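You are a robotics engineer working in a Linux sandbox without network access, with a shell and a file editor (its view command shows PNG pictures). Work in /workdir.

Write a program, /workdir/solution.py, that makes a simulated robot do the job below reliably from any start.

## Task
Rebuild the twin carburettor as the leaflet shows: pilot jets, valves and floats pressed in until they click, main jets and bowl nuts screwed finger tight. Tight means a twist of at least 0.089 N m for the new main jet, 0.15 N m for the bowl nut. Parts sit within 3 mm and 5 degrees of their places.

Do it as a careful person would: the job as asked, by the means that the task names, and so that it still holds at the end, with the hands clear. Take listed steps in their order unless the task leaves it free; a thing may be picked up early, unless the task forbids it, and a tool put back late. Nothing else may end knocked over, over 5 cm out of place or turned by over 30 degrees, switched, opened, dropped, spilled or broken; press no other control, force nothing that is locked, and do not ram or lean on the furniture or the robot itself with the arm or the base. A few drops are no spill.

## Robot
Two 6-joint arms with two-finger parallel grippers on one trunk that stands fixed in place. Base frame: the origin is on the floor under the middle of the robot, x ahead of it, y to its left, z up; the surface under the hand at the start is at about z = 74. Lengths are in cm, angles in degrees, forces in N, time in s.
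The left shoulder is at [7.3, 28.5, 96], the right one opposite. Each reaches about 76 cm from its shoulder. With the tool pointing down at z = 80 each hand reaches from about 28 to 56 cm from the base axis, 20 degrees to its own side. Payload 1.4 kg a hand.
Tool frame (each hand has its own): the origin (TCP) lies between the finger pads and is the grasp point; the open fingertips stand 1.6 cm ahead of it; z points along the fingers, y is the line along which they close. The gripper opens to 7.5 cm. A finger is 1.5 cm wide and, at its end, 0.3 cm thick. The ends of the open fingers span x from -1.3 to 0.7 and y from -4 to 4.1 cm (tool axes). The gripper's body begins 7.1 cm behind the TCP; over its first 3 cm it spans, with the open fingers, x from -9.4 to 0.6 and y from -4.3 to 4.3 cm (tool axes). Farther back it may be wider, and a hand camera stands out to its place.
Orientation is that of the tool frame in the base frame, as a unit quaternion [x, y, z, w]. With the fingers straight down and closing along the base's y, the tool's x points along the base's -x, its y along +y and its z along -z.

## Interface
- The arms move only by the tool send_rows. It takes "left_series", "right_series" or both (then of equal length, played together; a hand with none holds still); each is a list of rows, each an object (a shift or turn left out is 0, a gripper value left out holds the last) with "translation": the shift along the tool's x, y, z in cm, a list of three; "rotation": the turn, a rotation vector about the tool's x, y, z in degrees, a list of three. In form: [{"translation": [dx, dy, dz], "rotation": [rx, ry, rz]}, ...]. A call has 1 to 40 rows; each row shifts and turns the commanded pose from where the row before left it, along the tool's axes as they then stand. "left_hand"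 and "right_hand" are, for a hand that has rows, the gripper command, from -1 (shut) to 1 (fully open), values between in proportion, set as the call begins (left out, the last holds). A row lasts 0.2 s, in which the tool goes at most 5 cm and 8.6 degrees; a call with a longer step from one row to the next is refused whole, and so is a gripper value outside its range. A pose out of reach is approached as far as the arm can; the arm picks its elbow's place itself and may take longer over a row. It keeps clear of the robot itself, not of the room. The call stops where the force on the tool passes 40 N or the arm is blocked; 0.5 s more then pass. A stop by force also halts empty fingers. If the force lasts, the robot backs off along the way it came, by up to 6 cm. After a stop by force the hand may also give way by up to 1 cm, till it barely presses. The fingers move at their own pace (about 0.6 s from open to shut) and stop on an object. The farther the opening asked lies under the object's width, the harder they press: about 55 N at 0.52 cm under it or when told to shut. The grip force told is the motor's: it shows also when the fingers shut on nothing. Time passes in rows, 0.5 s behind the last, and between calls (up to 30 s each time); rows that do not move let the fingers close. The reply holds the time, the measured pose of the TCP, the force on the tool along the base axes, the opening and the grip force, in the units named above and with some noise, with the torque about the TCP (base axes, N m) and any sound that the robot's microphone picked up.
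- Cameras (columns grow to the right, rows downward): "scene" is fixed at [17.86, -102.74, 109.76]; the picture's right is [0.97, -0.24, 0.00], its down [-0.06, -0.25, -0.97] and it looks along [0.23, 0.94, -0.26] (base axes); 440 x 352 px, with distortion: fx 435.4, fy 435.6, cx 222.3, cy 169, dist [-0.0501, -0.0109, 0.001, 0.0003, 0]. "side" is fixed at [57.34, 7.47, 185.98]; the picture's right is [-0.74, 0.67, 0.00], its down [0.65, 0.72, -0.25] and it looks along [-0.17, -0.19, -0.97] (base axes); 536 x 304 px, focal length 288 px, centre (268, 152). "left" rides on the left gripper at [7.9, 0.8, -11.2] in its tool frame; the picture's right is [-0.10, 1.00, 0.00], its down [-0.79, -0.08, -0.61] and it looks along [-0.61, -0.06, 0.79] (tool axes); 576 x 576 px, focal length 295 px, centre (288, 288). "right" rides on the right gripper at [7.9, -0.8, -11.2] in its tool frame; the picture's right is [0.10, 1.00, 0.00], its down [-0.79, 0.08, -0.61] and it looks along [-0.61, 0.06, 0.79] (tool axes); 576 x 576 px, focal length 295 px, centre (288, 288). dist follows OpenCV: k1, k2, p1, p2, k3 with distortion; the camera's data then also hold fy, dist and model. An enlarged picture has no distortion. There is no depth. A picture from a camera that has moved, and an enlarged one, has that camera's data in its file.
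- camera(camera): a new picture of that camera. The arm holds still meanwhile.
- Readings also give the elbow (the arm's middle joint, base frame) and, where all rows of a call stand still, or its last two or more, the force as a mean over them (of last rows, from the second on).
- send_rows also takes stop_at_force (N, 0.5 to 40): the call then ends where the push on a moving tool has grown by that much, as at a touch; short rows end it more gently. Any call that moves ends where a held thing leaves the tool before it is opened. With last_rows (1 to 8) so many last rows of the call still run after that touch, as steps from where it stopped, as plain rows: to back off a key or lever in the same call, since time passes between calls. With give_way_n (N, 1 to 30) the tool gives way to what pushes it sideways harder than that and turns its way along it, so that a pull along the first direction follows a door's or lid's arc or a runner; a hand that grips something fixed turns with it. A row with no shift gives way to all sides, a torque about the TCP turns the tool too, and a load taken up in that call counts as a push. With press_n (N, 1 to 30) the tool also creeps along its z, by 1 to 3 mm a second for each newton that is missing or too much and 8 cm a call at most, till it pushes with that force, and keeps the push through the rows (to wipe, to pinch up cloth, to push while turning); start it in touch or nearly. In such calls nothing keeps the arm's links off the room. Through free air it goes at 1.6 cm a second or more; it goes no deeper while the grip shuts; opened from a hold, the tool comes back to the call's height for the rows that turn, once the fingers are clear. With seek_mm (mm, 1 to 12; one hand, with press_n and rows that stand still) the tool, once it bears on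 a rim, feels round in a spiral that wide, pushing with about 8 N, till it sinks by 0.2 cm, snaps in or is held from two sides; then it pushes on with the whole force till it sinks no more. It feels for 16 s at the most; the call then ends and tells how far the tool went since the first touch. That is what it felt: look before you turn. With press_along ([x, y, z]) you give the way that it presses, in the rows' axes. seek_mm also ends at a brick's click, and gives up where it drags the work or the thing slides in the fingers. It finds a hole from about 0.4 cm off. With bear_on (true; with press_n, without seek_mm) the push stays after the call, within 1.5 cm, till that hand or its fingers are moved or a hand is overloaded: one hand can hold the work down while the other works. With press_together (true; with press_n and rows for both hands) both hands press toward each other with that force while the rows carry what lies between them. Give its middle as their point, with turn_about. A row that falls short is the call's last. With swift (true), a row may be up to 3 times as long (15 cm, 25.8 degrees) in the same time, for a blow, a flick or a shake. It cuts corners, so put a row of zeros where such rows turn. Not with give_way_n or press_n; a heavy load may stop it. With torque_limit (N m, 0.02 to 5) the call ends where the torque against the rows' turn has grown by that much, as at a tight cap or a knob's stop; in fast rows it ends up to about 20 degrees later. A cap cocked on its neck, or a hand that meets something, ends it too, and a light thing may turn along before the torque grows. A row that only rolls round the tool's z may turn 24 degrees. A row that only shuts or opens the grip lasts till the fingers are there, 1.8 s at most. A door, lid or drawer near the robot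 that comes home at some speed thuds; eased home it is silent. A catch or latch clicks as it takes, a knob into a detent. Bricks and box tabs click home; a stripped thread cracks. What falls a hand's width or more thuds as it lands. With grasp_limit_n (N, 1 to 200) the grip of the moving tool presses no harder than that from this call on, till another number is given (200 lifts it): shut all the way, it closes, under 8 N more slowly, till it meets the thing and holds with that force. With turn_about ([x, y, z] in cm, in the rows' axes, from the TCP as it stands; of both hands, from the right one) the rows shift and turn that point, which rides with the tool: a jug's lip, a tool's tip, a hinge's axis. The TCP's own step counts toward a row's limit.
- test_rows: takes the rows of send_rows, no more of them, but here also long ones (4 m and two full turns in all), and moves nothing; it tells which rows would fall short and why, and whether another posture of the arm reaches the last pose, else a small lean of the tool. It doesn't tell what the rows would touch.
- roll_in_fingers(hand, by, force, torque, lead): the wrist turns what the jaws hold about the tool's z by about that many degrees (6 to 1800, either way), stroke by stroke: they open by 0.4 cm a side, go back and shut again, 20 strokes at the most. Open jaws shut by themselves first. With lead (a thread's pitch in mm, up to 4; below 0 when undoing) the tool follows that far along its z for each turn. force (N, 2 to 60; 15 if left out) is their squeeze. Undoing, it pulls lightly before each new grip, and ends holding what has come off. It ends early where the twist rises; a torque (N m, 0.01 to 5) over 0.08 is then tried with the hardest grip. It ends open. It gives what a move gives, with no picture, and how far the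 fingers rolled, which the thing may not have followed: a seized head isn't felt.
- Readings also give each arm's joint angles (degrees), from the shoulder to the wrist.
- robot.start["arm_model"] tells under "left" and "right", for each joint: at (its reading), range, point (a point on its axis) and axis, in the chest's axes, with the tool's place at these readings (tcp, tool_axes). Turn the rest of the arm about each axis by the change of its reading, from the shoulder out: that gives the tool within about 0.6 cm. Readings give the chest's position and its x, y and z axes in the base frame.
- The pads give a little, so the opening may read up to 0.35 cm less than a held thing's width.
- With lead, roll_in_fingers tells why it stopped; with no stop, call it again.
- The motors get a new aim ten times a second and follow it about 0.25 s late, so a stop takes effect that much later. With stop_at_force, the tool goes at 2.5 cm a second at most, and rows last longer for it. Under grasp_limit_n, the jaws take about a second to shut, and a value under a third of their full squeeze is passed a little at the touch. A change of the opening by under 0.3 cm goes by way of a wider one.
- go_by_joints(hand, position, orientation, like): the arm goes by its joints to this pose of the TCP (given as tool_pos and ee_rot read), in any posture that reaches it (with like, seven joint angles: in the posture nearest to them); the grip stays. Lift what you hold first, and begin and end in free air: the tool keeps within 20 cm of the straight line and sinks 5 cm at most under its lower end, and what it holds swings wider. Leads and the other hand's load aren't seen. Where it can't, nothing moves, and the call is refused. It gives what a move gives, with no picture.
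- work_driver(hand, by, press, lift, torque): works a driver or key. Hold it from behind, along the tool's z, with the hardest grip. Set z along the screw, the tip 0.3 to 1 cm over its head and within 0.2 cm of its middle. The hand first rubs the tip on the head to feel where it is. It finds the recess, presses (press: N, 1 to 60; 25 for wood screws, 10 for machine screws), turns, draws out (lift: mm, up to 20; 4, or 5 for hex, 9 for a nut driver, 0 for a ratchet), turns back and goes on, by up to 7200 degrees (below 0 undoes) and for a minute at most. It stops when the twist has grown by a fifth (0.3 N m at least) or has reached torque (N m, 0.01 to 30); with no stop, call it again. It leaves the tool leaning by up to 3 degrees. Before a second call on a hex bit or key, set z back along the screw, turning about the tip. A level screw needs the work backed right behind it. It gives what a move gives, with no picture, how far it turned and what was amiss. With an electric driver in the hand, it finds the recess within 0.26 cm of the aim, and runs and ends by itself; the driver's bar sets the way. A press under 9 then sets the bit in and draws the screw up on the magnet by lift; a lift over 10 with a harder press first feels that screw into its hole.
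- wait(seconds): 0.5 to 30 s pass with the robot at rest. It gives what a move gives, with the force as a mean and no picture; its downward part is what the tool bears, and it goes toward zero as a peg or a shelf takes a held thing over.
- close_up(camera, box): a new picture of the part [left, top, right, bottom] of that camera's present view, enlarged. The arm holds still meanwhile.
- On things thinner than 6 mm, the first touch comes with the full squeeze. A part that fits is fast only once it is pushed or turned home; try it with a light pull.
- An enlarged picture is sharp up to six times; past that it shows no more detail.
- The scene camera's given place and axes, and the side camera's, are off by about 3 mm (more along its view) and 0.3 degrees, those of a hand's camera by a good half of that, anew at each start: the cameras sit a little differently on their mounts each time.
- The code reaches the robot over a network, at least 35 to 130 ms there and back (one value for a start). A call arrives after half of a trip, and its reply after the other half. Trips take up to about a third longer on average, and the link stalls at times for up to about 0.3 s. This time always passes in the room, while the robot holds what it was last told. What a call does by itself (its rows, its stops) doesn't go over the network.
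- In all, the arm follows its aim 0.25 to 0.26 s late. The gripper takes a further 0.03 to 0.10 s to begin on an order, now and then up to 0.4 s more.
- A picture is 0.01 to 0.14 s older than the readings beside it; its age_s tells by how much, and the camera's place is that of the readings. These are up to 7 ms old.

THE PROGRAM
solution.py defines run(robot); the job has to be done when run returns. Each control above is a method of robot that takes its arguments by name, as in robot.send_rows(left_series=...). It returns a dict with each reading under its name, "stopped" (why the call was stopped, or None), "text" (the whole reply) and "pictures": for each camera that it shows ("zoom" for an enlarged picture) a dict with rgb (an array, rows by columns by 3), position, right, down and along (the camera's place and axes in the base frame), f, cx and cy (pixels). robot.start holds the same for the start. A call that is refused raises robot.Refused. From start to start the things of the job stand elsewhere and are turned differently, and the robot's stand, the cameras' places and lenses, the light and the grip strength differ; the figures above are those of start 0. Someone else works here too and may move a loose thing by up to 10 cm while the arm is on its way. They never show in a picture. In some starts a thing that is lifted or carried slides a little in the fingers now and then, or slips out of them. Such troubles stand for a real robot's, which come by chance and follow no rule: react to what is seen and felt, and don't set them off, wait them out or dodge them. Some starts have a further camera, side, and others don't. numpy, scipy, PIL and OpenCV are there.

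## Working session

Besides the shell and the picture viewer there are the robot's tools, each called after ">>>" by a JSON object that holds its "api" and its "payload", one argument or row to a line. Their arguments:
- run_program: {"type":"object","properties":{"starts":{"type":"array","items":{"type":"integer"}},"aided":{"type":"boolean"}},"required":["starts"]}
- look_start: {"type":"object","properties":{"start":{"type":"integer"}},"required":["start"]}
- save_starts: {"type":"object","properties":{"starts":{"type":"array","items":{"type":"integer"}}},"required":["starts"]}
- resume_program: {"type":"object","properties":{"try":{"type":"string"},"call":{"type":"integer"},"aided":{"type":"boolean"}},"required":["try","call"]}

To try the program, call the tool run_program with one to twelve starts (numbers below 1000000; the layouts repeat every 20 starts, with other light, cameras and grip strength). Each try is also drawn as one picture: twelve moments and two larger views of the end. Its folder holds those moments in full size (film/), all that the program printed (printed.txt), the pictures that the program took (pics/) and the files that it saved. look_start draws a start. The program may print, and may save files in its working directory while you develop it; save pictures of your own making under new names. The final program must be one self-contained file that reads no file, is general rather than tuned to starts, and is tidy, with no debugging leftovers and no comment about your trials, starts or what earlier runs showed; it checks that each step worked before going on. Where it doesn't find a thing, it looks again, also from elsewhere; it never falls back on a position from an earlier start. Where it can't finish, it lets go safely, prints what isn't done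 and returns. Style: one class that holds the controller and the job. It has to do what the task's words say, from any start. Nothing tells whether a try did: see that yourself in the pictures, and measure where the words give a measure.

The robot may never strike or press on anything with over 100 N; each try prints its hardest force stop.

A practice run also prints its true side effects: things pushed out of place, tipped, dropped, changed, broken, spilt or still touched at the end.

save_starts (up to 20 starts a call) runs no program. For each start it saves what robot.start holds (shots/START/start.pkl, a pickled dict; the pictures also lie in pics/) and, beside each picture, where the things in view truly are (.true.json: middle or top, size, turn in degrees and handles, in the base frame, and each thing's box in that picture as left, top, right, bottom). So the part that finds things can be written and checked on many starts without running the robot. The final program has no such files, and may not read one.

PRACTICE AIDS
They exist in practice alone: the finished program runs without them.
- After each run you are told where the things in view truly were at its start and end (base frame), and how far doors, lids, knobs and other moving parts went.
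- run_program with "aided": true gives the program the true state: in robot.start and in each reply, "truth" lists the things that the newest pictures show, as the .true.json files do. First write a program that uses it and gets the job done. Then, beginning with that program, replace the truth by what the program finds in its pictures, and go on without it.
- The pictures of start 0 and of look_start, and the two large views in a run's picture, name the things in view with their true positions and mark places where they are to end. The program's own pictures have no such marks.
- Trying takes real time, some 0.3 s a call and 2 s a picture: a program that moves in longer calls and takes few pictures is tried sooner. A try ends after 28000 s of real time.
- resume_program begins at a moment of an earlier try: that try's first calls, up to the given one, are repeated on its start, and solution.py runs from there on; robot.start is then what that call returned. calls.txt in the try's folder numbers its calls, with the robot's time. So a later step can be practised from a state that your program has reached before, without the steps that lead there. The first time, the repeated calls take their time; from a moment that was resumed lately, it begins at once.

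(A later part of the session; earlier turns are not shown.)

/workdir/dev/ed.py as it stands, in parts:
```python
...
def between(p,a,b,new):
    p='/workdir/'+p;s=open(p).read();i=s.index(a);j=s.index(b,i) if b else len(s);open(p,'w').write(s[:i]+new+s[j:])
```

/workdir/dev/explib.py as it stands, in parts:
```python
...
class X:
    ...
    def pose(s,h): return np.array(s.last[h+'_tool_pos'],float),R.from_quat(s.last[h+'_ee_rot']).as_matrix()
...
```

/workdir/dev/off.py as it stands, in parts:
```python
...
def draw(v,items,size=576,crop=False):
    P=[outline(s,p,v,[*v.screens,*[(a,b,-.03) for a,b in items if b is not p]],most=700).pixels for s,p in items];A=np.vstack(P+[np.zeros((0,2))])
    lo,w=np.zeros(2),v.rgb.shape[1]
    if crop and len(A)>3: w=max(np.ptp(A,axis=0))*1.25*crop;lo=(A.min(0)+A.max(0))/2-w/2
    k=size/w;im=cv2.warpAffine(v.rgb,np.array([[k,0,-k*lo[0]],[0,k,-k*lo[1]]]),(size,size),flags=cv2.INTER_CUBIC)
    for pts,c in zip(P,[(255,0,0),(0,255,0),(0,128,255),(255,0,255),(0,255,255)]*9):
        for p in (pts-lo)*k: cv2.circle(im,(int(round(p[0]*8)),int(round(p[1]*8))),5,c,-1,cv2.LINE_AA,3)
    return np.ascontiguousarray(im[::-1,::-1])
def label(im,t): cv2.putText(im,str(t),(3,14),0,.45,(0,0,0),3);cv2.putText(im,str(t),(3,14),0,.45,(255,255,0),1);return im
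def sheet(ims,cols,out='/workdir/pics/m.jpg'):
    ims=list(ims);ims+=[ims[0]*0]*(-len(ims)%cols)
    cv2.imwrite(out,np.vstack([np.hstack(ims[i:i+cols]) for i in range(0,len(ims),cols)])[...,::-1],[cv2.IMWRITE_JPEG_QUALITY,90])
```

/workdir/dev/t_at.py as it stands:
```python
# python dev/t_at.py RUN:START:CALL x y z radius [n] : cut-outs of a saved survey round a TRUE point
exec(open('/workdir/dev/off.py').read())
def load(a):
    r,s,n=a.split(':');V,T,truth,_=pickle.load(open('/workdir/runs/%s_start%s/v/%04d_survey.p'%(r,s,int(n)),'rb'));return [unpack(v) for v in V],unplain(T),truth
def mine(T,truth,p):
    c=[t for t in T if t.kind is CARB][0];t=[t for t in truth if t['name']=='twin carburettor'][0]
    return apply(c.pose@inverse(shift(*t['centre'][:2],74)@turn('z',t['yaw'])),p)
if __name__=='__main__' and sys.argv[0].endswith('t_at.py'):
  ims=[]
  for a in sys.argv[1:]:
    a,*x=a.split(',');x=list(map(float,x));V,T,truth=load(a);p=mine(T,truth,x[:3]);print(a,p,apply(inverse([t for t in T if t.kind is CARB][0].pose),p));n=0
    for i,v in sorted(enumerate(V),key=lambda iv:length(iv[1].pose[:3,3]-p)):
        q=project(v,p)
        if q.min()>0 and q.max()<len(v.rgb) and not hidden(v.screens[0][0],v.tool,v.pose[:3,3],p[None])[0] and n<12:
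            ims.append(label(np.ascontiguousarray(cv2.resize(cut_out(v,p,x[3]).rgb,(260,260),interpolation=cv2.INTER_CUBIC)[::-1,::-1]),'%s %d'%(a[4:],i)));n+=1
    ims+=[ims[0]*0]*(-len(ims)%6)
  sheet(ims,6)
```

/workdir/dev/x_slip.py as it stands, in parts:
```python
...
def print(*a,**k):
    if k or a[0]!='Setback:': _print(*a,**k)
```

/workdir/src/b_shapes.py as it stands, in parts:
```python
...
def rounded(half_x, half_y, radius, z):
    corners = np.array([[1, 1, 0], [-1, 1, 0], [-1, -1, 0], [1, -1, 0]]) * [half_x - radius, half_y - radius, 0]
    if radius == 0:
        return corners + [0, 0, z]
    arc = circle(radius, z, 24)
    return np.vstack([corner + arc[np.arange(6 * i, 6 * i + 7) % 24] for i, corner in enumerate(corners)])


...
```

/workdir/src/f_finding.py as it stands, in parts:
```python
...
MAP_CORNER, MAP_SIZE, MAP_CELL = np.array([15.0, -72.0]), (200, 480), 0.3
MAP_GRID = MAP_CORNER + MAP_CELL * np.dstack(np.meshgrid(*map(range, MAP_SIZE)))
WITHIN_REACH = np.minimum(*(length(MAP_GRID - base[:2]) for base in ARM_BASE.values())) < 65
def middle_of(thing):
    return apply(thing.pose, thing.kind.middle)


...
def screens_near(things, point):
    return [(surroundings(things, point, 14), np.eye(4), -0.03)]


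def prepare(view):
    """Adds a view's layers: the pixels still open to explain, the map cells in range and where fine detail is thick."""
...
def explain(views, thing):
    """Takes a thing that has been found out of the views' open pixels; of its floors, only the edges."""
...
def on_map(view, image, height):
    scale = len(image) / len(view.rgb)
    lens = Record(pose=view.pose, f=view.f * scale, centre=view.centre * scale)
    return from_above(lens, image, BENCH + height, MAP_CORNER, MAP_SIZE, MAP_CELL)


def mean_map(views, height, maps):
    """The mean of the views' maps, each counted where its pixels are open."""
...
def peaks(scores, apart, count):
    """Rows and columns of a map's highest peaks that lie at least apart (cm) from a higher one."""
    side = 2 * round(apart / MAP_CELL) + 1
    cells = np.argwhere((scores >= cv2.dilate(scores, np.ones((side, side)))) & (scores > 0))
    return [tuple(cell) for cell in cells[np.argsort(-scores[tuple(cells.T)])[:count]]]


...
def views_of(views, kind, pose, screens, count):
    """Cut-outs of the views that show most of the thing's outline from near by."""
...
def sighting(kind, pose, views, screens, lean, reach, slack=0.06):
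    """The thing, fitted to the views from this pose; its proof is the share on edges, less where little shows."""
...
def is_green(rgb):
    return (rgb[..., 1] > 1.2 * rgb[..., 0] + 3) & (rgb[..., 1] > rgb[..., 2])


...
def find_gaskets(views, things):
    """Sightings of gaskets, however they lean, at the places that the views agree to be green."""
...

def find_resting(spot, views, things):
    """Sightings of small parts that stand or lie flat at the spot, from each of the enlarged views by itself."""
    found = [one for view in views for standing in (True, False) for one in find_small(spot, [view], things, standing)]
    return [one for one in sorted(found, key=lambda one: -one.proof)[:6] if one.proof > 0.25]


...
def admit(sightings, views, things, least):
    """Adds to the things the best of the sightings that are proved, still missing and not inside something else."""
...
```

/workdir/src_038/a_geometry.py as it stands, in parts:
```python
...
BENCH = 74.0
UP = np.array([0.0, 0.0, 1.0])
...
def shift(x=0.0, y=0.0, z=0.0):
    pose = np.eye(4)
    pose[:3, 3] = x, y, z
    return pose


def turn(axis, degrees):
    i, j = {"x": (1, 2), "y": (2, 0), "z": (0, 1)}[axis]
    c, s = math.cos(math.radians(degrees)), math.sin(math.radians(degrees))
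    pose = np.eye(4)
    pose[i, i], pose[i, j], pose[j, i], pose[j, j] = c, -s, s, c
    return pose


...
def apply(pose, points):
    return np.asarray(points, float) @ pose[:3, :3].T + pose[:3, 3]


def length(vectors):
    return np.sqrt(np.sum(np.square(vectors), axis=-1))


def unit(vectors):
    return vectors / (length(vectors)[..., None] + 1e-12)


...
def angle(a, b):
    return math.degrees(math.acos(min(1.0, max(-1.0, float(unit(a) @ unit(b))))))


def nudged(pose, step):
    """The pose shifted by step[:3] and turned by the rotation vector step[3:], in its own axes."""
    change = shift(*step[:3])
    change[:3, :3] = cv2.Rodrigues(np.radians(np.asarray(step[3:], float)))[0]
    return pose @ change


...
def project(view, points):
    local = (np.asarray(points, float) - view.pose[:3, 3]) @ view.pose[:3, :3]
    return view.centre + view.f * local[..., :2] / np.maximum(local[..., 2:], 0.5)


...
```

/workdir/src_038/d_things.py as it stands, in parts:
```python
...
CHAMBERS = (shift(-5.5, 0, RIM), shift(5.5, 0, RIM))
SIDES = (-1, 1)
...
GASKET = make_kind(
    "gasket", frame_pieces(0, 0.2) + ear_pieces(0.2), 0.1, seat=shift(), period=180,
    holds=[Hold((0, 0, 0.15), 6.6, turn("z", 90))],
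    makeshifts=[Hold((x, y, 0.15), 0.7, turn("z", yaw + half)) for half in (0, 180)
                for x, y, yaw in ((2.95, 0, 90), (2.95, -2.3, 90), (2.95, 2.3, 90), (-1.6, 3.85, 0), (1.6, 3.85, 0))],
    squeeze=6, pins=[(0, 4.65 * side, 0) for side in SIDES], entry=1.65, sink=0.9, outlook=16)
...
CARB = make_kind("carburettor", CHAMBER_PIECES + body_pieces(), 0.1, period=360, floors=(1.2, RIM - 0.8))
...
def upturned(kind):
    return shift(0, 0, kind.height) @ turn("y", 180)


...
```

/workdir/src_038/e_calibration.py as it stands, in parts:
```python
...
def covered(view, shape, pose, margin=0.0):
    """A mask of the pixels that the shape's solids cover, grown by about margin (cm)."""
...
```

```bash
cd /workdir; rm -f pics/m.jpg; python dev/t_at.py 039:101:517,51.6,-8.3,81.1,7 ; ls runs/038_start69/v/*survey*; grep -E "SETBACK|PLAN|DROP|GIVE|DONE gask|   at|FOUND" runs/038_start69/log.txt | sed -n '/gasket/,$p' | cut -c1-220 | head -40
```

```text
039:101:517 [50.68 -8.95 81.21] [6.12 5.3  7.1 ]
runs/038_start69/v/0665_survey.p
runs/038_start69/v/0760_survey.p
runs/038_start69/v/0884_survey.p
runs/038_start69/v/0945_survey.p
705 t1126 SETBACK the gasket does not sit in its place
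   at left [44.1  2.3 97.3] lean 31 [-40.  32. -27.  68.  23. -45.] op 7.49
760 t1221 FOUND [] []
786 t1268 SETBACK the gasket does not sit in its place
   at left [44.3  2.4 96.9] lean 30 [-39.  34. -29.  69.  23. -45.] op 7.38
810 t1295 SETBACK the gasket does not sit in its place
   at left [44.   2.4 97.4] lean 30 [-39.  33. -28.  69.  23. -45.] op 7.46
825 t1311 DONE gasket 0 cpu 151 [([45.7, 8.2, 81.0], 88), ([45.4, 3.6, 85.5], 6)]
825 t1311 PLAN [46.7  7.1 81. ] up 0.04 [l -43/-0.12>45/0.10 c29 @[49.  16.3 75.8]] [l 10/0.76>10/-0.03 c8 @[35.2  2.5 84.8]]
828 t1324 SETBACK the gasket cannot be brought to its seat
   at left [50.5  7.2 84.8] lean -43 [  -7.   67.  -41.   84.  -48. -101.] op 2.06
884 t1422 FOUND [] []
884 t1422 PLAN [46.   7.3 81. ] up 0.08 [l -37/-0.01>45/0.14 c20 @[ 41.7 -21.9  74.8]] [r 10/0.14>10/-0.03 c10 @[35.2  2.5 84.8]]
889 t1448 SETBACK something holds the hand up
   at left [50.3  7.  85.5] lean -40 [-10.  38.  35. -38. -34. -93.] op 1.26
945 t1548 FOUND [] []
945 t1548 PLAN [46.   7.3 81. ] up 0.09 [l -36/0.03>45/0.12 c24 @[ 41.8 -21.9  74.8]] [r 10/0.11>10/-0.03 c10 @[35.3  2.5 84.8]]
951 t1574 SETBACK something holds the hand up
   at left [50.4  7.  85.5] lean -35 [-11.  37.  34. -34. -32. -91.] op 1.23
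```

View /workdir/pics/m.jpg

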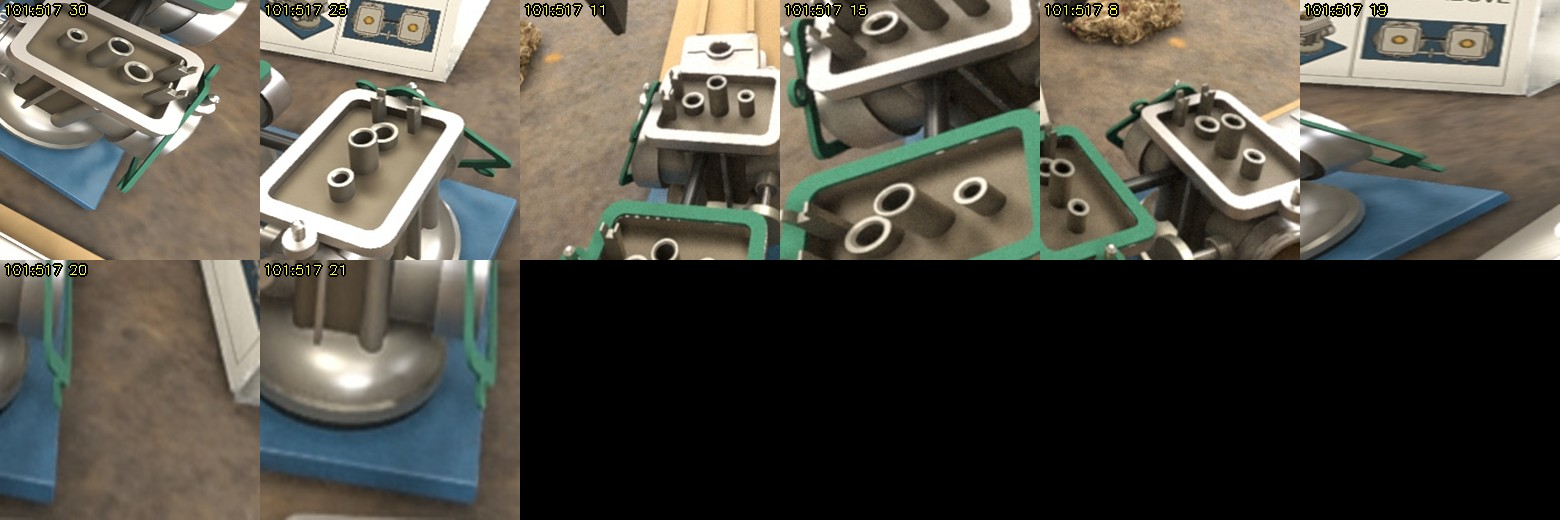

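```bash
cd /workdir; cat > dev/t_hang.py <<'E'
exec(open('/workdir/dev/t_at.py').read())
gf=green_frame
def green_frame(spot,views,*a):
    s,p=gf(spot,views,*a)
    if os.environ.get('V'): print('   frame',spot.round(1),len(views),'%.2f'%s,p[:3,3].round(1),'%.0f'%angle(UP,p[:3,2]))
    return s,p
ims=[]
for a in sys.argv[1:]:
    V,T,truth=load(a);T=[t for t in T if t.kind is not GASKET or t.chamber is not None];t0=time.process_time()
    for v in V: prepare(v)
    for t in T: explain(V,t)
    print(a,[(mine(T,truth,t['centre']).round(1),t['tilt']) for t in truth if t['name']=='bowl gasket'])
    F=sorted(find_gaskets(V,T),key=lambda o:-o.proof);n=len(T);admit(F,[],T,.1)
    print('   %.0fs'%(time.process_time()-t0),*['%.2f %s %.0f;'%(o.proof,middle_of(o).round(1),angle(UP,o.pose[:3,2])) for o in T[n:]],' | ',*['%.2f %s;'%(o.proof,middle_of(o).round()) for o in F],flush=True)
    o=min(T[n:],key=lambda o:o.proof,default=None)
    if o: ims+=[label(draw(v,[(GASKET.shape,o.pose)],260,1.2),a) for v in views_of(V,GASKET,o.pose,screens_near(T[:n],o.pose[:3,3]),6)];ims+=[ims[0]*0]*(-len(ims)%6)
if ims: sheet(ims,6)
E
V=1 python dev/t_hang.py 039:101:517 039:101:583 039:101:649 039:101:358 038:69:665
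```

```text
039:101:517 [(array([47.3,  3.3, 85. ]), 0), (array([50.7, -9. , 81.2]), 76)]
   frame [45.9  3.  84.8] 6 0.89 [47.3  3.3 84.9] 1
   frame [47.9  4.7 82.9] 6 0.90 [47.3  3.3 84.9] 0
   frame [46.6  1.9 86.8] 6 0.88 [47.2  3.3 84.9] 0
   frame [ 57.9 -50.4  75.2] 6 0.24 [ 58.1 -46.7  73. ] 41
   frame [ 59.3 -48.   71.3] 6 0.24 [ 59.8 -46.2  72.5] 75
   frame [ 58.6 -44.9  74.2] 6 0.24 [ 59.7 -46.3  72.4] 77
   frame [ 70.8 -30.9  89. ] 3 0.19 [ 65.6 -32.6  89.3] 37
   frame [67.8 29.7 75.2] 2 0.00 [67.  30.4 73.5] 17
   frame [ 34.2 -69.3  87.8] 2 0.04 [ 30.1 -72.6  84.2] 26
   4s  |  0.73 [47.  3. 85.]; 0.73 [47.  3. 85.]; 0.73 [47.  3. 85.];
039:101:583 [(array([47.3,  3.3, 85. ]), 0), (array([50.7, -9. , 81.2]), 76)]
   frame [45.9  2.4 84.8] 6 0.81 [47.3  3.3 84.9] 0
   frame [48.1  2.4 82.7] 6 0.83 [47.2  3.3 84.9] 0
   frame [46.4  4.7 86.8] 6 0.82 [47.3  3.3 84.9] 1
   frame [ 57.6 -50.1  75.8] 6 0.31 [ 63.1 -50.4  77.8] 74
   frame [ 64.9 -50.8  76.2] 5 0.31 [ 62.5 -50.9  78.3] 87
   frame [ 60.7 -50.5  79.9] 5 0.31 [ 62.7 -50.7  78.2] 81
   frame [ 70.8 -30.3  89. ] 3 0.21 [ 71.6 -28.6  93.6] 71
   frame [ 73.4 -27.1  92.7] 3 0.21 [ 71.3 -28.5  93.7] 71
   frame [ 69.5 -30.   94.6] 3 0.21 [ 72.2 -28.6  93.3] 78
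   frame [68.4 29.1 77. ] 1 0.01 [66.9 30.8 75.6] 55
   frame [ 34.2 -63.9  88.4] 3 0.02 [ 34.1 -66.   89.8] 72
   5s 0.14 [ 62.4 -50.9  78.5] 88;  |  0.72 [47.  3. 85.]; 0.72 [47.  3. 85.]; 0.72 [47.  3. 85.]; 0.14 [ 62. -51.  78.]; 0.13 [ 63. -51.  78.]; 0.09 [ 63. -50.  78.];
039:101:649 [(array([47.3,  3.3, 85. ]), 0), (array([50.7, -9. , 81.2]), 76)]
   frame [46.5  3.  84.8] 6 0.82 [47.2  3.3 84.9] 1
   frame [47.6  2.1 82.8] 6 0.83 [47.2  3.3 84.9] 1
   frame [46.8  4.6 87. ] 6 0.82 [47.2  3.3 84.9] 1
   frame [ 57.6 -50.1  75.8] 4 0.31 [ 61.8 -51.6  78.1] 79
   frame [ 63.7 -52.   76.5] 3 0.33 [ 61.6 -50.9  78.7] 62
   frame [ 59.7 -50.5  80.4] 3 0.33 [ 61.5 -51.1  78.6] 57
   frame [ 70.8 -31.8  88.4] 4 0.15 [ 66.2 -32.8  88.9] 41
   frame [68.7 30.3 75.2] 2 0.02 [71.9 33.  76.2] 43
   frame [ 34.2 -64.8  87.8] 2 0.04 [ 34.3 -67.5  90.2] 89
   4s 0.16 [ 61.8 -51.6  78.3] 82;  |  0.73 [47.  3. 85.]; 0.73 [47.  3. 85.]; 0.73 [47.  3. 85.]; 0.16 [ 62. -52.  78.]; 0.15 [ 61. -51.  79.]; 0.15 [ 61. -51.  79.];
039:101:358 [(array([47.3,  3.3, 85. ]), 0), (array([47.8, -2.9, 85.1]), 2)]
   frame [ 57.3 -50.4  75.8] 6 0.28 [ 59.1 -47.2  72.1] 66
   frame [ 60.  -48.9  70.5] 6 0.28 [ 59.8 -48.2  71.7] 84
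   frame [ 58.2 -47.8  73.5] 6 0.28 [ 59.3 -46.4  72.5] 75
   frame [66.9 29.7 80. ] 6 0.02 [66.5 31.3 80.8] 59
   frame [ 70.8 -27.9  89. ] 3 0.17 [ 69.4 -27.5  90.6] 25
   3s 0.14 [ 59.7 -47.9  71.9] 83;  |  0.14 [ 60. -48.  72.]; 0.13 [ 59. -47.  72.]; 0.12 [ 59. -46.  73.];
038:69:665 [(array([46.4,  7.1, 81. ]), 88), (array([ 47.4, -32.1,  75.9]), 0)]
   frame [45.6  5.7 76.4] 6 0.43 [46.7  7.  80.9] 88
   frame [47.6  5.7 78.9] 6 0.50 [46.6  7.  81. ] 87
   frame [45.8  8.3 82.9] 6 0.26 [46.6  7.3 81.8] 84
   frame [ 58.5 -51.   75.2] 3 0.29 [ 56.  -49.3  72.3] 55
   frame [ 57.6 -49.4  70.3] 4 0.22 [ 56.5 -49.4  72.1] 64
   frame [ 54.5 -49.3  74.3] 4 0.22 [ 56.  -49.3  72.3] 55
   frame [ 45.  -31.8  76.4] 6 0.72 [ 47.8 -32.1  75.9] 1
   frame [ 48.2 -33.2  73.7] 6 0.76 [ 47.8 -32.1  75.9] 1
   frame [ 47.3 -31.   78.1] 6 0.74 [ 47.8 -32.1  75.9] 0
   frame [ 43.8 -16.5  86.6] 5 0.11 [ 46.4 -16.2  90.4] 49
   frame [ 70.8 -34.8  89. ] 3 0.10 [ 68.8 -33.5  87.5] 57
   5s 0.75 [ 47.8 -32.1  75.9] 0; 0.50 [46.6  7.1 81. ] 88;  |  0.75 [ 48. -32.  76.]; 0.75 [ 48. -32.  76.]; 0.75 [ 48. -32.  76.]; 0.50 [47.  7. 81.]; 0.49 [47.  7. 81.]; 0.21 [47.  7. 82.]; 0.17 [ 56. -49.  72.];
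```

```bash
cd /workdir; cat > /tmp/e.py <<'E'
exec(open('/workdir/dev/ed.py').read())
between('src/f_finding.py','def green_frame(','def find_resting(','''def green_frame(start, masks):
    """The pose near start at which the masks show a gasket's frame green and its hole not, after how well they do."""
    corners = rounded(2.9, 3.8, 0, 0.1)
    ring = np.linspace(corners, np.roll(corners, 1, axis=0), 6, endpoint=False).reshape(-1, 3)
    marks, signs = np.vstack([ring, 0.65 * ring]), np.repeat([1, -1], len(ring)) / len(ring) / len(masks)
    chance, states = np.random.default_rng(0), np.zeros((150, 6))
    for spread in (2, *np.geomspace(0.7, 0.06, 14)):
        states = np.repeat(states, 20, axis=0)
        states += chance.normal(0, spread, states.shape) * [1, 1, 0.7, 15, 15, 25]
        turns = Rotation.from_rotvec(states[:, 3:], degrees=True).as_matrix()
        points, scores = apply(start, marks @ turns.transpose(0, 2, 1) + states[:, None, :3]), 0
        for mask in masks:
            blur = (0.15 + 0.3 * spread) * mask.f / length((start - mask.pose)[:3, 3])
            green = cv2.GaussianBlur(np.float32(mask.rgb), (0, 0), blur)
            scores += cv2.remap(green, np.float32(project(mask, points)), None, cv2.INTER_LINEAR) @ signs
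        states = states[np.argsort(-scores)[:50]]
    pose = nudged(start, states[0])
    return scores.max(), pose if pose[2, 2] > 0 else pose @ upturned(GASKET)


def green_mask(view, things):
    """The view with a mask for its picture: the green that no known gasket accounts for."""
    green = is_green(view.rgb)
    for thing in (thing for thing in things if thing.kind is GASKET):
        green &= ~covered(view, GASKET.shape, thing.pose, 0.2)
    return Record(**{**vars(view), "rgb": np.uint8(green), "open": view.open | green})


def find_gaskets(views, things):
    """Sightings of gaskets, however they lean, where the views agree on green and where one may hang from a dowel."""
    masks, heights, found = [green_mask(view, things) for view in views], np.arange(0.1, 15, 0.6), []
    votes = np.array([cv2.GaussianBlur(mean_map(masks, z, (on_map(mask, mask.rgb, z) for mask in masks)) ** 8,
                                       (0, 0), 3 / MAP_CELL) for z in heights])
    poses = [shift(*MAP_GRID[row, column], BENCH + 0.5 + heights[votes[:, row, column].argmax()])
             for row, column in peaks(votes.sum(0) * WITHIN_REACH, 4, 5)]
    poses += [thing.pose @ at @ shift(0, 5 * side, -3.6) @ turn("x", 90)
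              for thing in things if thing.kind is CARB for at in CHAMBERS for side in SIDES]
    for pose in poses:
        screens, best = screens_near(things, pose[:3, 3]), 0
        for depth in (0, 2.5, -2.5):
            if (best > 0.15 or not depth) and (shown := views_of(masks, GASKET, pose, screens, 6)):
                score, frame = green_frame(shift(*depth * unit((pose - shown[0].pose)[:3, 3])) @ pose, shown)
                if score > 0.15:
                    found.append(sighting(GASKET, frame, views_of(views, GASKET, frame, screens, 6), screens, 8, 0.4))
                best, pose = (score, frame) if score > best else (best, pose)
    return found


''')
E
python /tmp/e.py; grep -n "def find_resting" src/f_finding.py; rm -f pics/m.jpg; V=1 python dev/t_hang.py 039:101:517 039:101:583 039:101:649 039:101:358 038:69:665
```

```text
347:def find_resting(spot, views, things):
039:101:517 [(array([47.3,  3.3, 85. ]), 0), (array([50.7, -9. , 81.2]), 76)]
   frame [[  1.    0.    0.   57.9]
 [  0.    1.    0.  -50.4]
 [  0.    0.    1.   75.2]
 [  0.    0.    0.    1. ]] 6 0.24 [ 59.7 -46.3  72.4] 76
   frame [[  0.6  -0.2   0.8  61. ]
 [ -0.5   0.6   0.6 -47.6]
 [ -0.6  -0.7   0.2  70.7]
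 [  0.    0.    0.    1. ]] 6 0.25 [ 59.9 -46.2  72.4] 82
   frame [[ -0.3  -0.4  -0.9  58.7]
 [  0.7   0.5  -0.5 -44.9]
 [  0.6  -0.8   0.1  74.1]
 [  0.    0.    0.    1. ]] 6 0.24 [ 59.5 -46.3  72.4] 80
   frame [[ 1.   0.   0.  50.7]
 [ 0.   1.   0.  -8.1]
 [ 0.   0.   1.  78.8]
 [ 0.   0.   0.   1. ]] 6 0.21 [47.6 -9.7 78.5] 51
   frame [[ 0.4 -0.8  0.5 48.4]
 [ 0.5  0.6  0.6 -8.8]
 [-0.8 -0.   0.6 76.3]
 [ 0.   0.   0.   1. ]] 6 0.24 [47.4 -9.9 78.6] 52
   frame [[  0.4  -0.8   0.5  46.7]
 [  0.5   0.6   0.6 -10.9]
 [ -0.8  -0.    0.6  80.8]
 [  0.    0.    0.    1. ]] 6 0.24 [ 47.4 -10.   78.4] 52
   frame [[  1.    0.    0.   70.8]
 [  0.    1.    0.  -30.9]
 [  0.    0.    1.   89. ]
 [  0.    0.    0.    1. ]] 3 0.19 [ 65.2 -31.6  88.6] 52
   frame [[  0.9   0.5   0.   66.8]
 [ -0.3   0.5  -0.8 -30.2]
 [ -0.4   0.7   0.6  87.3]
 [  0.    0.    0.    1. ]] 4 0.14 [ 63.4 -30.9  89.5] 53
   frame [[  0.9   0.5   0.   63.6]
 [ -0.3   0.5  -0.8 -33. ]
 [ -0.4   0.7   0.6  89.9]
 [  0.    0.    0.    1. ]] 4 0.14 [ 60.9 -30.5  91.1] 45
   frame [[ 1.   0.   0.  67.8]
 [ 0.   1.   0.  29.7]
 [ 0.   0.   1.  75.2]
 [ 0.   0.   0.   1. ]] 2 0.00 [67.  30.4 73.5] 16
   frame [[  1.    0.    0.   34.2]
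 [  0.    1.    0.  -69.3]
 [  0.    0.    1.   87.8]
 [  0.    0.    0.    1. ]] 2 0.04 [ 31.5 -73.2  86.8] 55
   frame [[-0.2 -0.  -1.  42.3]
 [-1.   0.   0.2  4.1]
 [ 0.   1.  -0.  81.3]
 [ 0.   0.   0.   1. ]] 6 0.04 [43.8  1.1 85.6] 69
   frame [[-0.2 -0.  -1.  52.2]
 [-1.   0.   0.2  2.6]
 [ 0.   1.  -0.  81.3]
 [ 0.   0.   0.   1. ]] 6 0.17 [53.1 -2.2 82.9] 70
   frame [[-0.4 -0.5  0.8 54.2]
 [ 0.  -0.9 -0.5 -1.3]
 [ 0.9 -0.1  0.3 80.8]
 [ 0.   0.   0.   1. ]] 5 0.20 [49.7 -8.9 82.3] 81
   frame [[  0.2  -0.4   0.9  48.7]
 [  0.7  -0.5  -0.4 -10. ]
 [  0.7   0.7   0.2  84.3]
 [  0.    0.    0.    1. ]] 6 0.28 [50.5 -9.  81.3] 75
   frame [[-0.2 -0.  -1.  40.6]
 [-1.   0.   0.2 -6.7]
 [ 0.   1.  -0.  81.3]
 [ 0.   0.   0.   1. ]] 6 0.05 [ 43.7 -10.9  82.3] 70
   frame [[-0.2 -0.  -1.  50.5]
 [-1.   0.   0.2 -8.3]
 [ 0.   1.  -0.  81.3]
 [ 0.   0.   0.   1. ]] 6 0.26 [50.5 -9.  81.2] 76
   frame [[-0.4 -0.   0.9 51.5]
 [-0.7 -0.7 -0.3 -7.9]
 [ 0.7 -0.7  0.2 79.1]
 [ 0.   0.   0.   1. ]] 6 0.30 [50.5 -8.8 81.2] 78
   frame [[-0.3  0.   1.  49.5]
 [-0.7 -0.7 -0.2 -9.8]
 [ 0.7 -0.7  0.2 83.3]
 [ 0.   0.   0.   1. ]] 6 0.28 [50.5 -8.7 81.2] 78
   6s 0.42 [50.6 -8.9 81.1] 76;  |  0.42 [51. -9. 81.]; 0.42 [51. -9. 81.]; 0.42 [51. -9. 81.]; 0.42 [51. -9. 81.]; 0.17 [50. -9. 82.]; 0.15 [53. -3. 82.]; 0.12 [ 65. -31.  89.]; 0.10 [48. -9. 78.]; 0.10 [48. -9. 78.]; 0.09 [ 60. -46.  72.]; 0.09 [ 47. -10.  79.]; 0.08 [ 60. -46.  73.]; 0.07 [ 60. -47.  72.];
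039:101:583 [(array([47.3,  3.3, 85. ]), 0), (array([50.7, -9. , 81.2]), 76)]
   frame [[  1.    0.    0.   57.6]
 [  0.    1.    0.  -50.1]
 [  0.    0.    1.   75.8]
 [  0.    0.    0.    1. ]] 6 0.31 [ 63.1 -50.3  77.7] 70
   frame [[ -0.5  -0.7  -0.4  64.9]
 [  0.5   0.1  -0.9 -50.7]
 [  0.7  -0.7   0.3  76. ]
 [  0.    0.    0.    1. ]] 5 0.31 [ 62.6 -51.   77.9] 70
   frame [[ -0.4  -0.7  -0.6  60.7]
 [  0.6   0.2  -0.7 -50.5]
 [  0.7  -0.7   0.3  79.6]
 [  0.    0.    0.    1. ]] 5 0.31 [ 62.3 -51.1  78.1] 76
   frame [[ 1.   0.   0.  50.7]
 [ 0.   1.   0.  -7.8]
 [ 0.   0.   1.  76.4]
 [ 0.   0.   0.   1. ]] 4 0.26 [ 46.8 -10.5  78.7] 51
   frame [[-0.4  0.9  0.3 47.6]
 [-0.5 -0.4  0.7 -9.5]
 [ 0.8  0.1  0.6 76.6]
 [ 0.   0.   0.   1. ]] 4 0.26 [47.2 -9.7 79.2] 46
   frame [[ -0.3   0.8   0.5  46.4]
 [ -0.6  -0.6   0.6 -10.7]
 [  0.7  -0.1   0.7  81.3]
 [  0.    0.    0.    1. ]] 4 0.25 [47.2 -9.8 79.4] 49
   frame [[  1.    0.    0.   70.8]
 [  0.    1.    0.  -30.3]
 [  0.    0.    1.   89. ]
 [  0.    0.    0.    1. ]] 3 0.19 [ 79.2 -32.8  89.5] 84
   frame [[ -0.9  -0.4  -0.3  81.5]
 [  0.3   0.   -1.  -33.4]
 [  0.4  -0.9   0.1  88.6]
 [  0.    0.    0.    1. ]] 3 0.20 [ 80.4 -36.5  87.2] 52
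   frame [[  0.8  -0.2   0.5  78.3]
 [ -0.2   0.8   0.6 -35.7]
 [ -0.5  -0.6   0.6  88.1]
 [  0.    0.    0.    1. ]] 2 0.30 [ 79.7 -36.   87.8] 55
   frame [[ 1.   0.   0.  68.4]
 [ 0.   1.   0.  29.1]
 [ 0.   0.   1.  77. ]
 [ 0.   0.   0.   1. ]] 1 0.01 [69.4 30.  75.1] 44
   frame [[  1.    0.    0.   34.2]
 [  0.    1.    0.  -63.9]
 [  0.    0.    1.   88.4]
 [  0.    0.    0.    1. ]] 3 0.02 [ 33.4 -68.2  89.7] 66
   frame [[-0.2 -0.  -1.  42.3]
 [-1.   0.   0.2  4.1]
 [ 0.   1.  -0.  81.2]
 [ 0.   0.   0.   1. ]] 6 0.06 [47.6  0.6 83.3] 87
   frame [[-0.2 -0.  -1.  52.2]
 [-1.   0.   0.2  2.5]
 [ 0.   1.  -0.  81.3]
 [ 0.   0.   0.   1. ]] 6 0.17 [52.4 -2.1 83.9] 69
   frame [[ 0.4  0.3  0.8 53.4]
 [ 0.1  0.9 -0.4 -1.1]
 [-0.9  0.2  0.4 81.9]
 [ 0.   0.   0.   1. ]] 6 0.19 [53.2 -5.2 86.4] 77
   frame [[-0.4  0.6 -0.7 52. ]
 [-0.6  0.4  0.7 -6.1]
 [ 0.7  0.7  0.2 88.4]
 [ 0.   0.   0.   1. ]] 5 0.19 [53.4 -5.4 86.4] 73
   frame [[-0.2 -0.  -1.  40.6]
 [-1.   0.   0.2 -6.8]
 [ 0.   1.  -0.  81.3]
 [ 0.   0.   0.   1. ]] 6 0.07 [ 45.7 -11.4  80.4] 68
   frame [[-0.2 -0.  -1.  50.5]
 [-1.   0.   0.2 -8.3]
 [ 0.   1.  -0.  81.3]
 [ 0.   0.   0.   1. ]] 6 0.27 [50.5 -8.8 81.3] 77
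   frame [[-0.3 -0.   0.9 51.5]
 [-0.7 -0.7 -0.2 -7.7]
 [ 0.6 -0.7  0.2 79.3]
 [ 0.   0.   0.   1. ]] 6 0.30 [50.5 -8.8 81.3] 76
   frame [[-0.3 -0.   0.9 49.4]
 [-0.7 -0.7 -0.3 -9.9]
 [ 0.6 -0.7  0.2 83.3]
 [ 0.   0.   0.   1. ]] 6 0.28 [50.5 -8.8 81.3] 77
   6s 0.37 [50.6 -8.9 81.1] 76;  |  0.37 [51. -9. 81.]; 0.37 [51. -9. 81.]; 0.37 [51. -9. 81.]; 0.19 [ 80. -37.  87.]; 0.17 [52. -2. 84.]; 0.16 [53. -5. 86.]; 0.16 [53. -5. 86.]; 0.15 [ 79. -33.  89.]; 0.13 [ 63. -50.  78.]; 0.12 [ 62. -51.  78.]; 0.12 [ 63. -51.  78.]; 0.11 [ 47. -10.  79.]; 0.11 [ 79. -36.  88.]; 0.10 [47. -9. 80.]; 0.07 [ 48. -10.  79.];
039:101:649 [(array([47.3,  3.3, 85. ]), 0), (array([50.7, -9. , 81.2]), 76)]
   frame [[  1.    0.    0.   57.6]
 [  0.    1.    0.  -50.1]
 [  0.    0.    1.   75.8]
 [  0.    0.    0.    1. ]] 4 0.31 [ 62.4 -51.3  77.8] 67
   frame [[ -0.3  -0.7  -0.6  64.3]
 [  0.7   0.3  -0.6 -51.7]
 [  0.7  -0.6   0.4  76.1]
 [  0.    0.    0.    1. ]] 3 0.33 [ 61.5 -51.1  78.6] 58
   frame [[  0.8  -0.5   0.2  59.7]
 [  0.1   0.5   0.8 -50.7]
 [ -0.5  -0.7   0.5  80.2]
 [  0.    0.    0.    1. ]] 3 0.33 [ 61.5 -51.   78.7] 61
   frame [[ 1.   0.   0.  50.4]
 [ 0.   1.   0.  -9. ]
 [ 0.   0.   1.  85.4]
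 [ 0.   0.   0.   1. ]] 6 0.24 [50.3 -9.6 81.6] 72
   frame [[-0.3  0.4  0.9 51.3]
 [-0.9  0.2 -0.3 -8.7]
 [-0.3 -0.9  0.3 79.5]
 [ 0.   0.   0.   1. ]] 6 0.33 [50.6 -8.8 81.1] 76
   frame [[-0.3  0.   0.9 49.6]
 [-0.7 -0.7 -0.2 -9.7]
 [ 0.7 -0.7  0.2 83.2]
 [ 0.   0.   0.   1. ]] 6 0.31 [50.6 -8.8 81.1] 76
   frame [[  1.    0.    0.   70.8]
 [  0.    1.    0.  -31.8]
 [  0.    0.    1.   88.4]
 [  0.    0.    0.    1. ]] 4 0.15 [ 66.6 -32.7  88.4] 45
   frame [[ 1.   0.   0.  68.7]
 [ 0.   1.   0.  30.3]
 [ 0.   0.   1.  75.2]
 [ 0.   0.   0.   1. ]] 2 0.02 [67.4 31.7 74.7] 85
   frame [[  1.    0.    0.   34.2]
 [  0.    1.    0.  -64.8]
 [  0.    0.    1.   87.8]
 [  0.    0.    0.    1. ]] 2 0.04 [ 38.2 -63.3  87.7] 24
   frame [[-0.2 -0.  -1.  42.3]
 [-1.   0.   0.2  4.1]
 [ 0.   1.  -0.  81.3]
 [ 0.   0.   0.   1. ]] 6 0.05 [42.5  2.7 87.1] 69
   frame [[-0.2 -0.  -1.  52.2]
 [-1.   0.   0.2  2.5]
 [ 0.   1.  -0.  81.3]
 [ 0.   0.   0.   1. ]] 6 0.14 [51.  -1.2 84.1] 64
   frame [[-0.2 -0.  -1.  40.6]
 [-1.   0.   0.2 -6.7]
 [ 0.   1.  -0.  81.3]
 [ 0.   0.   0.   1. ]] 6 0.05 [ 41.8 -12.7  84.5] 74
   frame [[-0.2 -0.  -1.  50.5]
 [-1.   0.   0.2 -8.3]
 [ 0.   1.  -0.  81.3]
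 [ 0.   0.   0.   1. ]] 6 0.30 [50.6 -8.8 81.2] 76
   frame [[-0.4 -0.   0.9 51.6]
 [-0.7 -0.7 -0.3 -7.9]
 [ 0.6 -0.7  0.2 79.1]
 [ 0.   0.   0.   1. ]] 6 0.33 [50.6 -8.8 81.2] 76
   frame [[ 0.3 -0.   0.9 49.6]
 [ 0.7  0.7 -0.2 -9.7]
 [-0.6  0.7  0.2 83.3]
 [ 0.   0.   0.   1. ]] 6 0.31 [50.6 -8.8 81. ] 76
   5s 0.48 [50.6 -8.9 81.2] 76;  |  0.48 [51. -9. 81.]; 0.48 [51. -9. 81.]; 0.48 [51. -9. 81.]; 0.48 [51. -9. 81.]; 0.48 [51. -9. 81.]; 0.29 [ 50. -10.  81.]; 0.15 [ 61. -51.  79.]; 0.15 [ 61. -51.  79.]; 0.14 [ 63. -51.  78.];
039:101:358 [(array([47.3,  3.3, 85. ]), 0), (array([47.8, -2.9, 85.1]), 2)]
   frame [[ 1.   0.   0.  45. ]
 [ 0.   1.   0.  -3.3]
 [ 0.   0.   1.  84.8]
 [ 0.   0.   0.   1. ]] 6 0.62 [47.7 -2.8 85.1] 3
   frame [[-0.1  1.   0.  48.2]
 [-1.  -0.1 -0.  -4.4]
 [-0.  -0.   1.  83.2]
 [ 0.   0.   0.   1. ]] 6 0.63 [47.7 -2.9 85.1] 4
   frame [[-0.1  1.   0.  47.1]
 [-1.  -0.1 -0.1 -1.3]
 [-0.1 -0.   1.  87. ]
 [ 0.   0.   0.   1. ]] 6 0.62 [47.6 -2.9 85.1] 4
   frame [[  1.    0.    0.   57.3]
 [  0.    1.    0.  -50.4]
 [  0.    0.    1.   75.8]
 [  0.    0.    0.    1. ]] 6 0.27 [ 58.  -46.5  73.2] 34
   frame [[  0.7  -0.5  -0.6  58.9]
 [  0.7   0.8   0.1 -48.2]
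 [  0.4  -0.4   0.8  71.6]
 [  0.    0.    0.    1. ]] 6 0.28 [ 59.2 -48.   71.7] 71
   frame [[  0.9   0.   -0.5  57.6]
 [  0.4   0.4   0.8 -47.7]
 [  0.2  -0.9   0.3  73.6]
 [  0.    0.    0.    1. ]] 6 0.28 [ 59.3 -46.3  72.6] 74
   frame [[ 1.   0.   0.  66.9]
 [ 0.   1.   0.  29.7]
 [ 0.   0.   1.  80. ]
 [ 0.   0.   0.   1. ]] 6 0.02 [66.3 31.1 81.2] 61
   frame [[  1.    0.    0.   70.8]
 [  0.    1.    0.  -27.9]
 [  0.    0.    1.   89. ]
 [  0.    0.    0.    1. ]] 3 0.19 [ 68.5 -26.8  91. ] 28
   frame [[  0.8   0.3   0.4  70.4]
 [ -0.3   0.9  -0.1 -25.6]
 [ -0.5  -0.    0.9  89.9]
 [  0.    0.    0.    1. ]] 3 0.20 [ 66.4 -26.2  92.1] 26
   frame [[  0.9   0.3   0.4  64.4]
 [ -0.2   1.   -0.2 -25.1]
 [ -0.4   0.1   0.9  93.2]
 [  0.    0.    0.    1. ]] 3 0.20 [ 64.3 -25.6  93.2] 25
   frame [[ 1.   0.   0.  26.7]
 [ 0.   1.   0.  18.6]
 [ 0.   0.   1.  83. ]
 [ 0.   0.   0.   1. ]] 6 0.00 [32.  17.6 84.8] 50
   frame [[-0.2 -0.  -1.  42.3]
 [-1.   0.   0.2  4.1]
 [ 0.   1.  -0.  81.3]
 [ 0.   0.   0.   1. ]] 6 0.25 [42.2  2.  85. ] 67
   frame [[-0.2  0.5  0.9 42.4]
 [-0.5 -0.8  0.3  0.7]
 [ 0.8 -0.4  0.4 82.9]
 [ 0.   0.   0.   1. ]] 6 0.26 [42.9  1.8 85.3] 69
   frame [[-0.2  0.3  0.9 42.7]
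 [-0.6 -0.8  0.1  3.1]
 [ 0.7 -0.6  0.4 87.4]
 [ 0.   0.   0.   1. ]] 6 0.32 [45.9  0.4 87.2] 84
   frame [[-0.2 -0.  -1.  52.2]
 [-1.   0.   0.2  2.6]
 [ 0.   1.  -0.  81.3]
 [ 0.   0.   0.   1. ]] 6 0.27 [49.3 -1.7 82.7] 79
   frame [[ 0.4  0.6 -0.7 50.2]
 [-0.6 -0.4 -0.6 -0.6]
 [-0.7  0.7  0.2 80.6]
 [ 0.   0.   0.   1. ]] 5 0.71 [47.6 -2.8 85.1] 3
   frame [[-0.1  1.   0.  47.1]
 [-1.  -0.1 -0.  -1.3]
 [-0.  -0.   1.  87. ]
 [ 0.   0.   0.   1. ]] 6 0.62 [47.6 -2.9 85.1] 3
   frame [[-0.2 -0.  -1.  40.6]
 [-1.   0.   0.2 -6.7]
 [ 0.   1.  -0.  81.3]
 [ 0.   0.   0.   1. ]] 6 0.17 [41.1 -6.1 84.6] 60
   frame [[ 0.2  0.7  0.6 41.4]
 [-0.5  0.6 -0.6 -4.7]
 [-0.8 -0.2  0.5 82.6]
 [ 0.   0.   0.   1. ]] 6 0.22 [41.1 -6.4 84.6] 70
   frame [[ 0.3  0.7  0.7 40.8]
 [-0.2  0.7 -0.6 -7.8]
 [-0.9  0.1  0.3 86.6]
 [ 0.   0.   0.   1. ]] 5 0.26 [41.  -6.3 84.5] 70
   frame [[-0.2 -0.  -1.  50.5]
 [-1.   0.   0.2 -8.3]
 [ 0.   1.  -0.  81.3]
 [ 0.   0.   0.   1. ]] 6 0.58 [47.6 -2.9 85.1] 4
   frame [[-0.1  1.   0.  48.2]
 [-1.  -0.1 -0.1 -4.4]
 [-0.1 -0.   1.  83.2]
 [ 0.   0.   0.   1. ]] 6 0.63 [47.6 -2.8 85.1] 5
   frame [[-0.1  1.   0.  47. ]
 [-1.  -0.1 -0.1 -1.3]
 [-0.1 -0.   1.  87. ]
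 [ 0.   0.   0.   1. ]] 6 0.62 [47.7 -2.9 85. ] 3
   8s 0.69 [47.7 -2.8 85.1] 2;  |  0.69 [48. -3. 85.]; 0.69 [48. -3. 85.]; 0.69 [48. -3. 85.]; 0.68 [48. -3. 85.]; 0.68 [48. -3. 85.]; 0.68 [48. -3. 85.]; 0.68 [48. -3. 85.]; 0.68 [48. -3. 85.]; 0.27 [ 66. -27.  93.]; 0.26 [ 64. -26.  93.]; 0.25 [ 69. -27.  91.]; 0.18 [43.  2. 85.]; 0.17 [46.  0. 87.]; 0.15 [49. -2. 83.]; 0.15 [ 59. -48.  72.]; 0.14 [41. -6. 85.]; 0.13 [41. -7. 85.]; 0.12 [ 58. -46.  73.]; 0.12 [ 59. -46.  73.]; 0.12 [42.  2. 85.]; 0.11 [41. -6. 85.];
038:69:665 [(array([46.4,  7.1, 81. ]), 88), (array([ 47.4, -32.1,  75.9]), 0)]
   frame [[ 1.   0.   0.  45.6]
 [ 0.   1.   0.   5.7]
 [ 0.   0.   1.  76.4]
 [ 0.   0.   0.   1. ]] 6 0.26 [46.9  5.3 79. ] 89
   frame [[ 0.5 -0.7 -0.4 47.8]
 [-0.2  0.4 -0.9  4. ]
 [ 0.8  0.6  0.  77. ]
 [ 0.   0.   0.   1. ]] 6 0.50 [46.7  7.  80.9] 87
   frame [[-0.9  0.5 -0.  45.8]
 [-0.  -0.   1.   8.3]
 [ 0.5  0.9  0.  82.9]
 [ 0.   0.   0.   1. ]] 6 0.49 [46.7  7.  81. ] 87
   frame [[  1.    0.    0.   58.5]
 [  0.    1.    0.  -51. ]
 [  0.    0.    1.   75.2]
 [  0.    0.    0.    1. ]] 3 0.29 [ 56.5 -49.4  72.1] 62
   frame [[  0.4  -0.3  -0.9  58. ]
 [  0.8   0.6   0.2 -49.4]
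 [  0.5  -0.7   0.5  70.1]
 [  0.    0.    0.    1. ]] 4 0.22 [ 56.1 -49.3  72.3] 57
   frame [[  0.4  -0.3  -0.9  54.9]
 [  0.8   0.6   0.2 -49.3]
 [  0.5  -0.7   0.5  74.1]
 [  0.    0.    0.    1. ]] 4 0.22 [ 56.2 -49.4  72.2] 57
   frame [[  1.    0.    0.   45. ]
 [  0.    1.    0.  -31.8]
 [  0.    0.    1.   76.4]
 [  0.    0.    0.    1. ]] 6 0.72 [ 47.8 -32.1  75.9] 1
   frame [[  0.   -1.   -0.   48.3]
 [  1.    0.   -0.  -33.2]
 [  0.   -0.    1.   73.7]
 [  0.    0.    0.    1. ]] 6 0.75 [ 47.7 -32.1  75.9] 0
   frame [[  0.   -1.    0.   47.3]
 [  1.    0.   -0.  -31. ]
 [  0.    0.    1.   78.1]
 [  0.    0.    0.    1. ]] 6 0.74 [ 47.8 -32.1  75.9] 1
   frame [[  1.    0.    0.   43.8]
 [  0.    1.    0.  -16.5]
 [  0.    0.    1.   86.6]
 [  0.    0.    0.    1. ]] 5 0.11 [ 46.5 -15.9  90.6] 48
   frame [[  1.    0.    0.   70.8]
 [  0.    1.    0.  -34.8]
 [  0.    0.    1.   89. ]
 [  0.    0.    0.    1. ]] 3 0.10 [ 71.9 -34.3  86. ] 56
   frame [[-1.   0.  -0.  46. ]
 [-0.  -0.   1.   7.7]
 [-0.   1.   0.  81.3]
 [ 0.   0.   0.   1. ]] 5 0.48 [46.6  7.1 81.1] 88
   frame [[ 0.9 -0.5 -0.  47.4]
 [ 0.   0.   1.   5.8]
 [-0.5 -0.9  0.  79.2]
 [ 0.   0.   0.   1. ]] 6 0.44 [46.6  7.1 81.1] 87
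   frame [[ 0.9 -0.5 -0.  45.7]
 [ 0.   0.   1.   8.4]
 [-0.5 -0.9  0.  83.1]
 [ 0.   0.   0.   1. ]] 6 0.43 [46.7  7.  81. ] 87
   frame [[-1.   0.  -0.  46.2]
 [-0.  -0.   1.  -2.3]
 [-0.   1.   0.  81.3]
 [ 0.   0.   0.   1. ]] 6 0.17 [45.   3.3 80.6] 63
   frame [[-0.1  0.7  0.7 46.2]
 [-0.6 -0.6  0.5  2.5]
 [ 0.8 -0.4  0.5 78.6]
 [ 0.   0.   0.   1. ]] 6 0.18 [44.7  3.3 81. ] 84
   frame [[ 0.   0.4 -0.9 44. ]
 [-0.3 -0.9 -0.4  4.8]
 [-0.9  0.3  0.1 82.9]
 [ 0.   0.   0.   1. ]] 6 0.48 [46.7  7.  80.9] 88
   frame [[-1.   0.  -0.  35. ]
 [-0.  -0.   1.   7.5]
 [-0.   1.   0.  81.3]
 [ 0.   0.   0.   1. ]] 6 0.15 [39.4  6.6 79.1] 72
   frame [[-1.   0.  -0.  35.2]
 [-0.  -0.   1.  -2.5]
 [-0.   1.   0.  81.3]
 [ 0.   0.   0.   1. ]] 6 0.05 [37.6  0.2 82.9] 59
   7s 0.75 [ 47.8 -32.1  75.9] 0; 0.50 [46.6  7.1 81. ] 88;  |  0.75 [ 48. -32.  76.]; 0.75 [ 48. -32.  76.]; 0.75 [ 48. -32.  76.]; 0.50 [47.  7. 81.]; 0.49 [47.  7. 81.]; 0.49 [47.  7. 81.]; 0.48 [47.  7. 81.]; 0.48 [47.  7. 81.]; 0.48 [47.  7. 81.]; 0.18 [ 56. -49.  72.]; 0.18 [ 56. -49.  72.]; 0.17 [ 56. -49.  73.]; 0.07 [44.  3. 81.]; 0.06 [47.  5. 79.]; 0.05 [45.  3. 80.];
```

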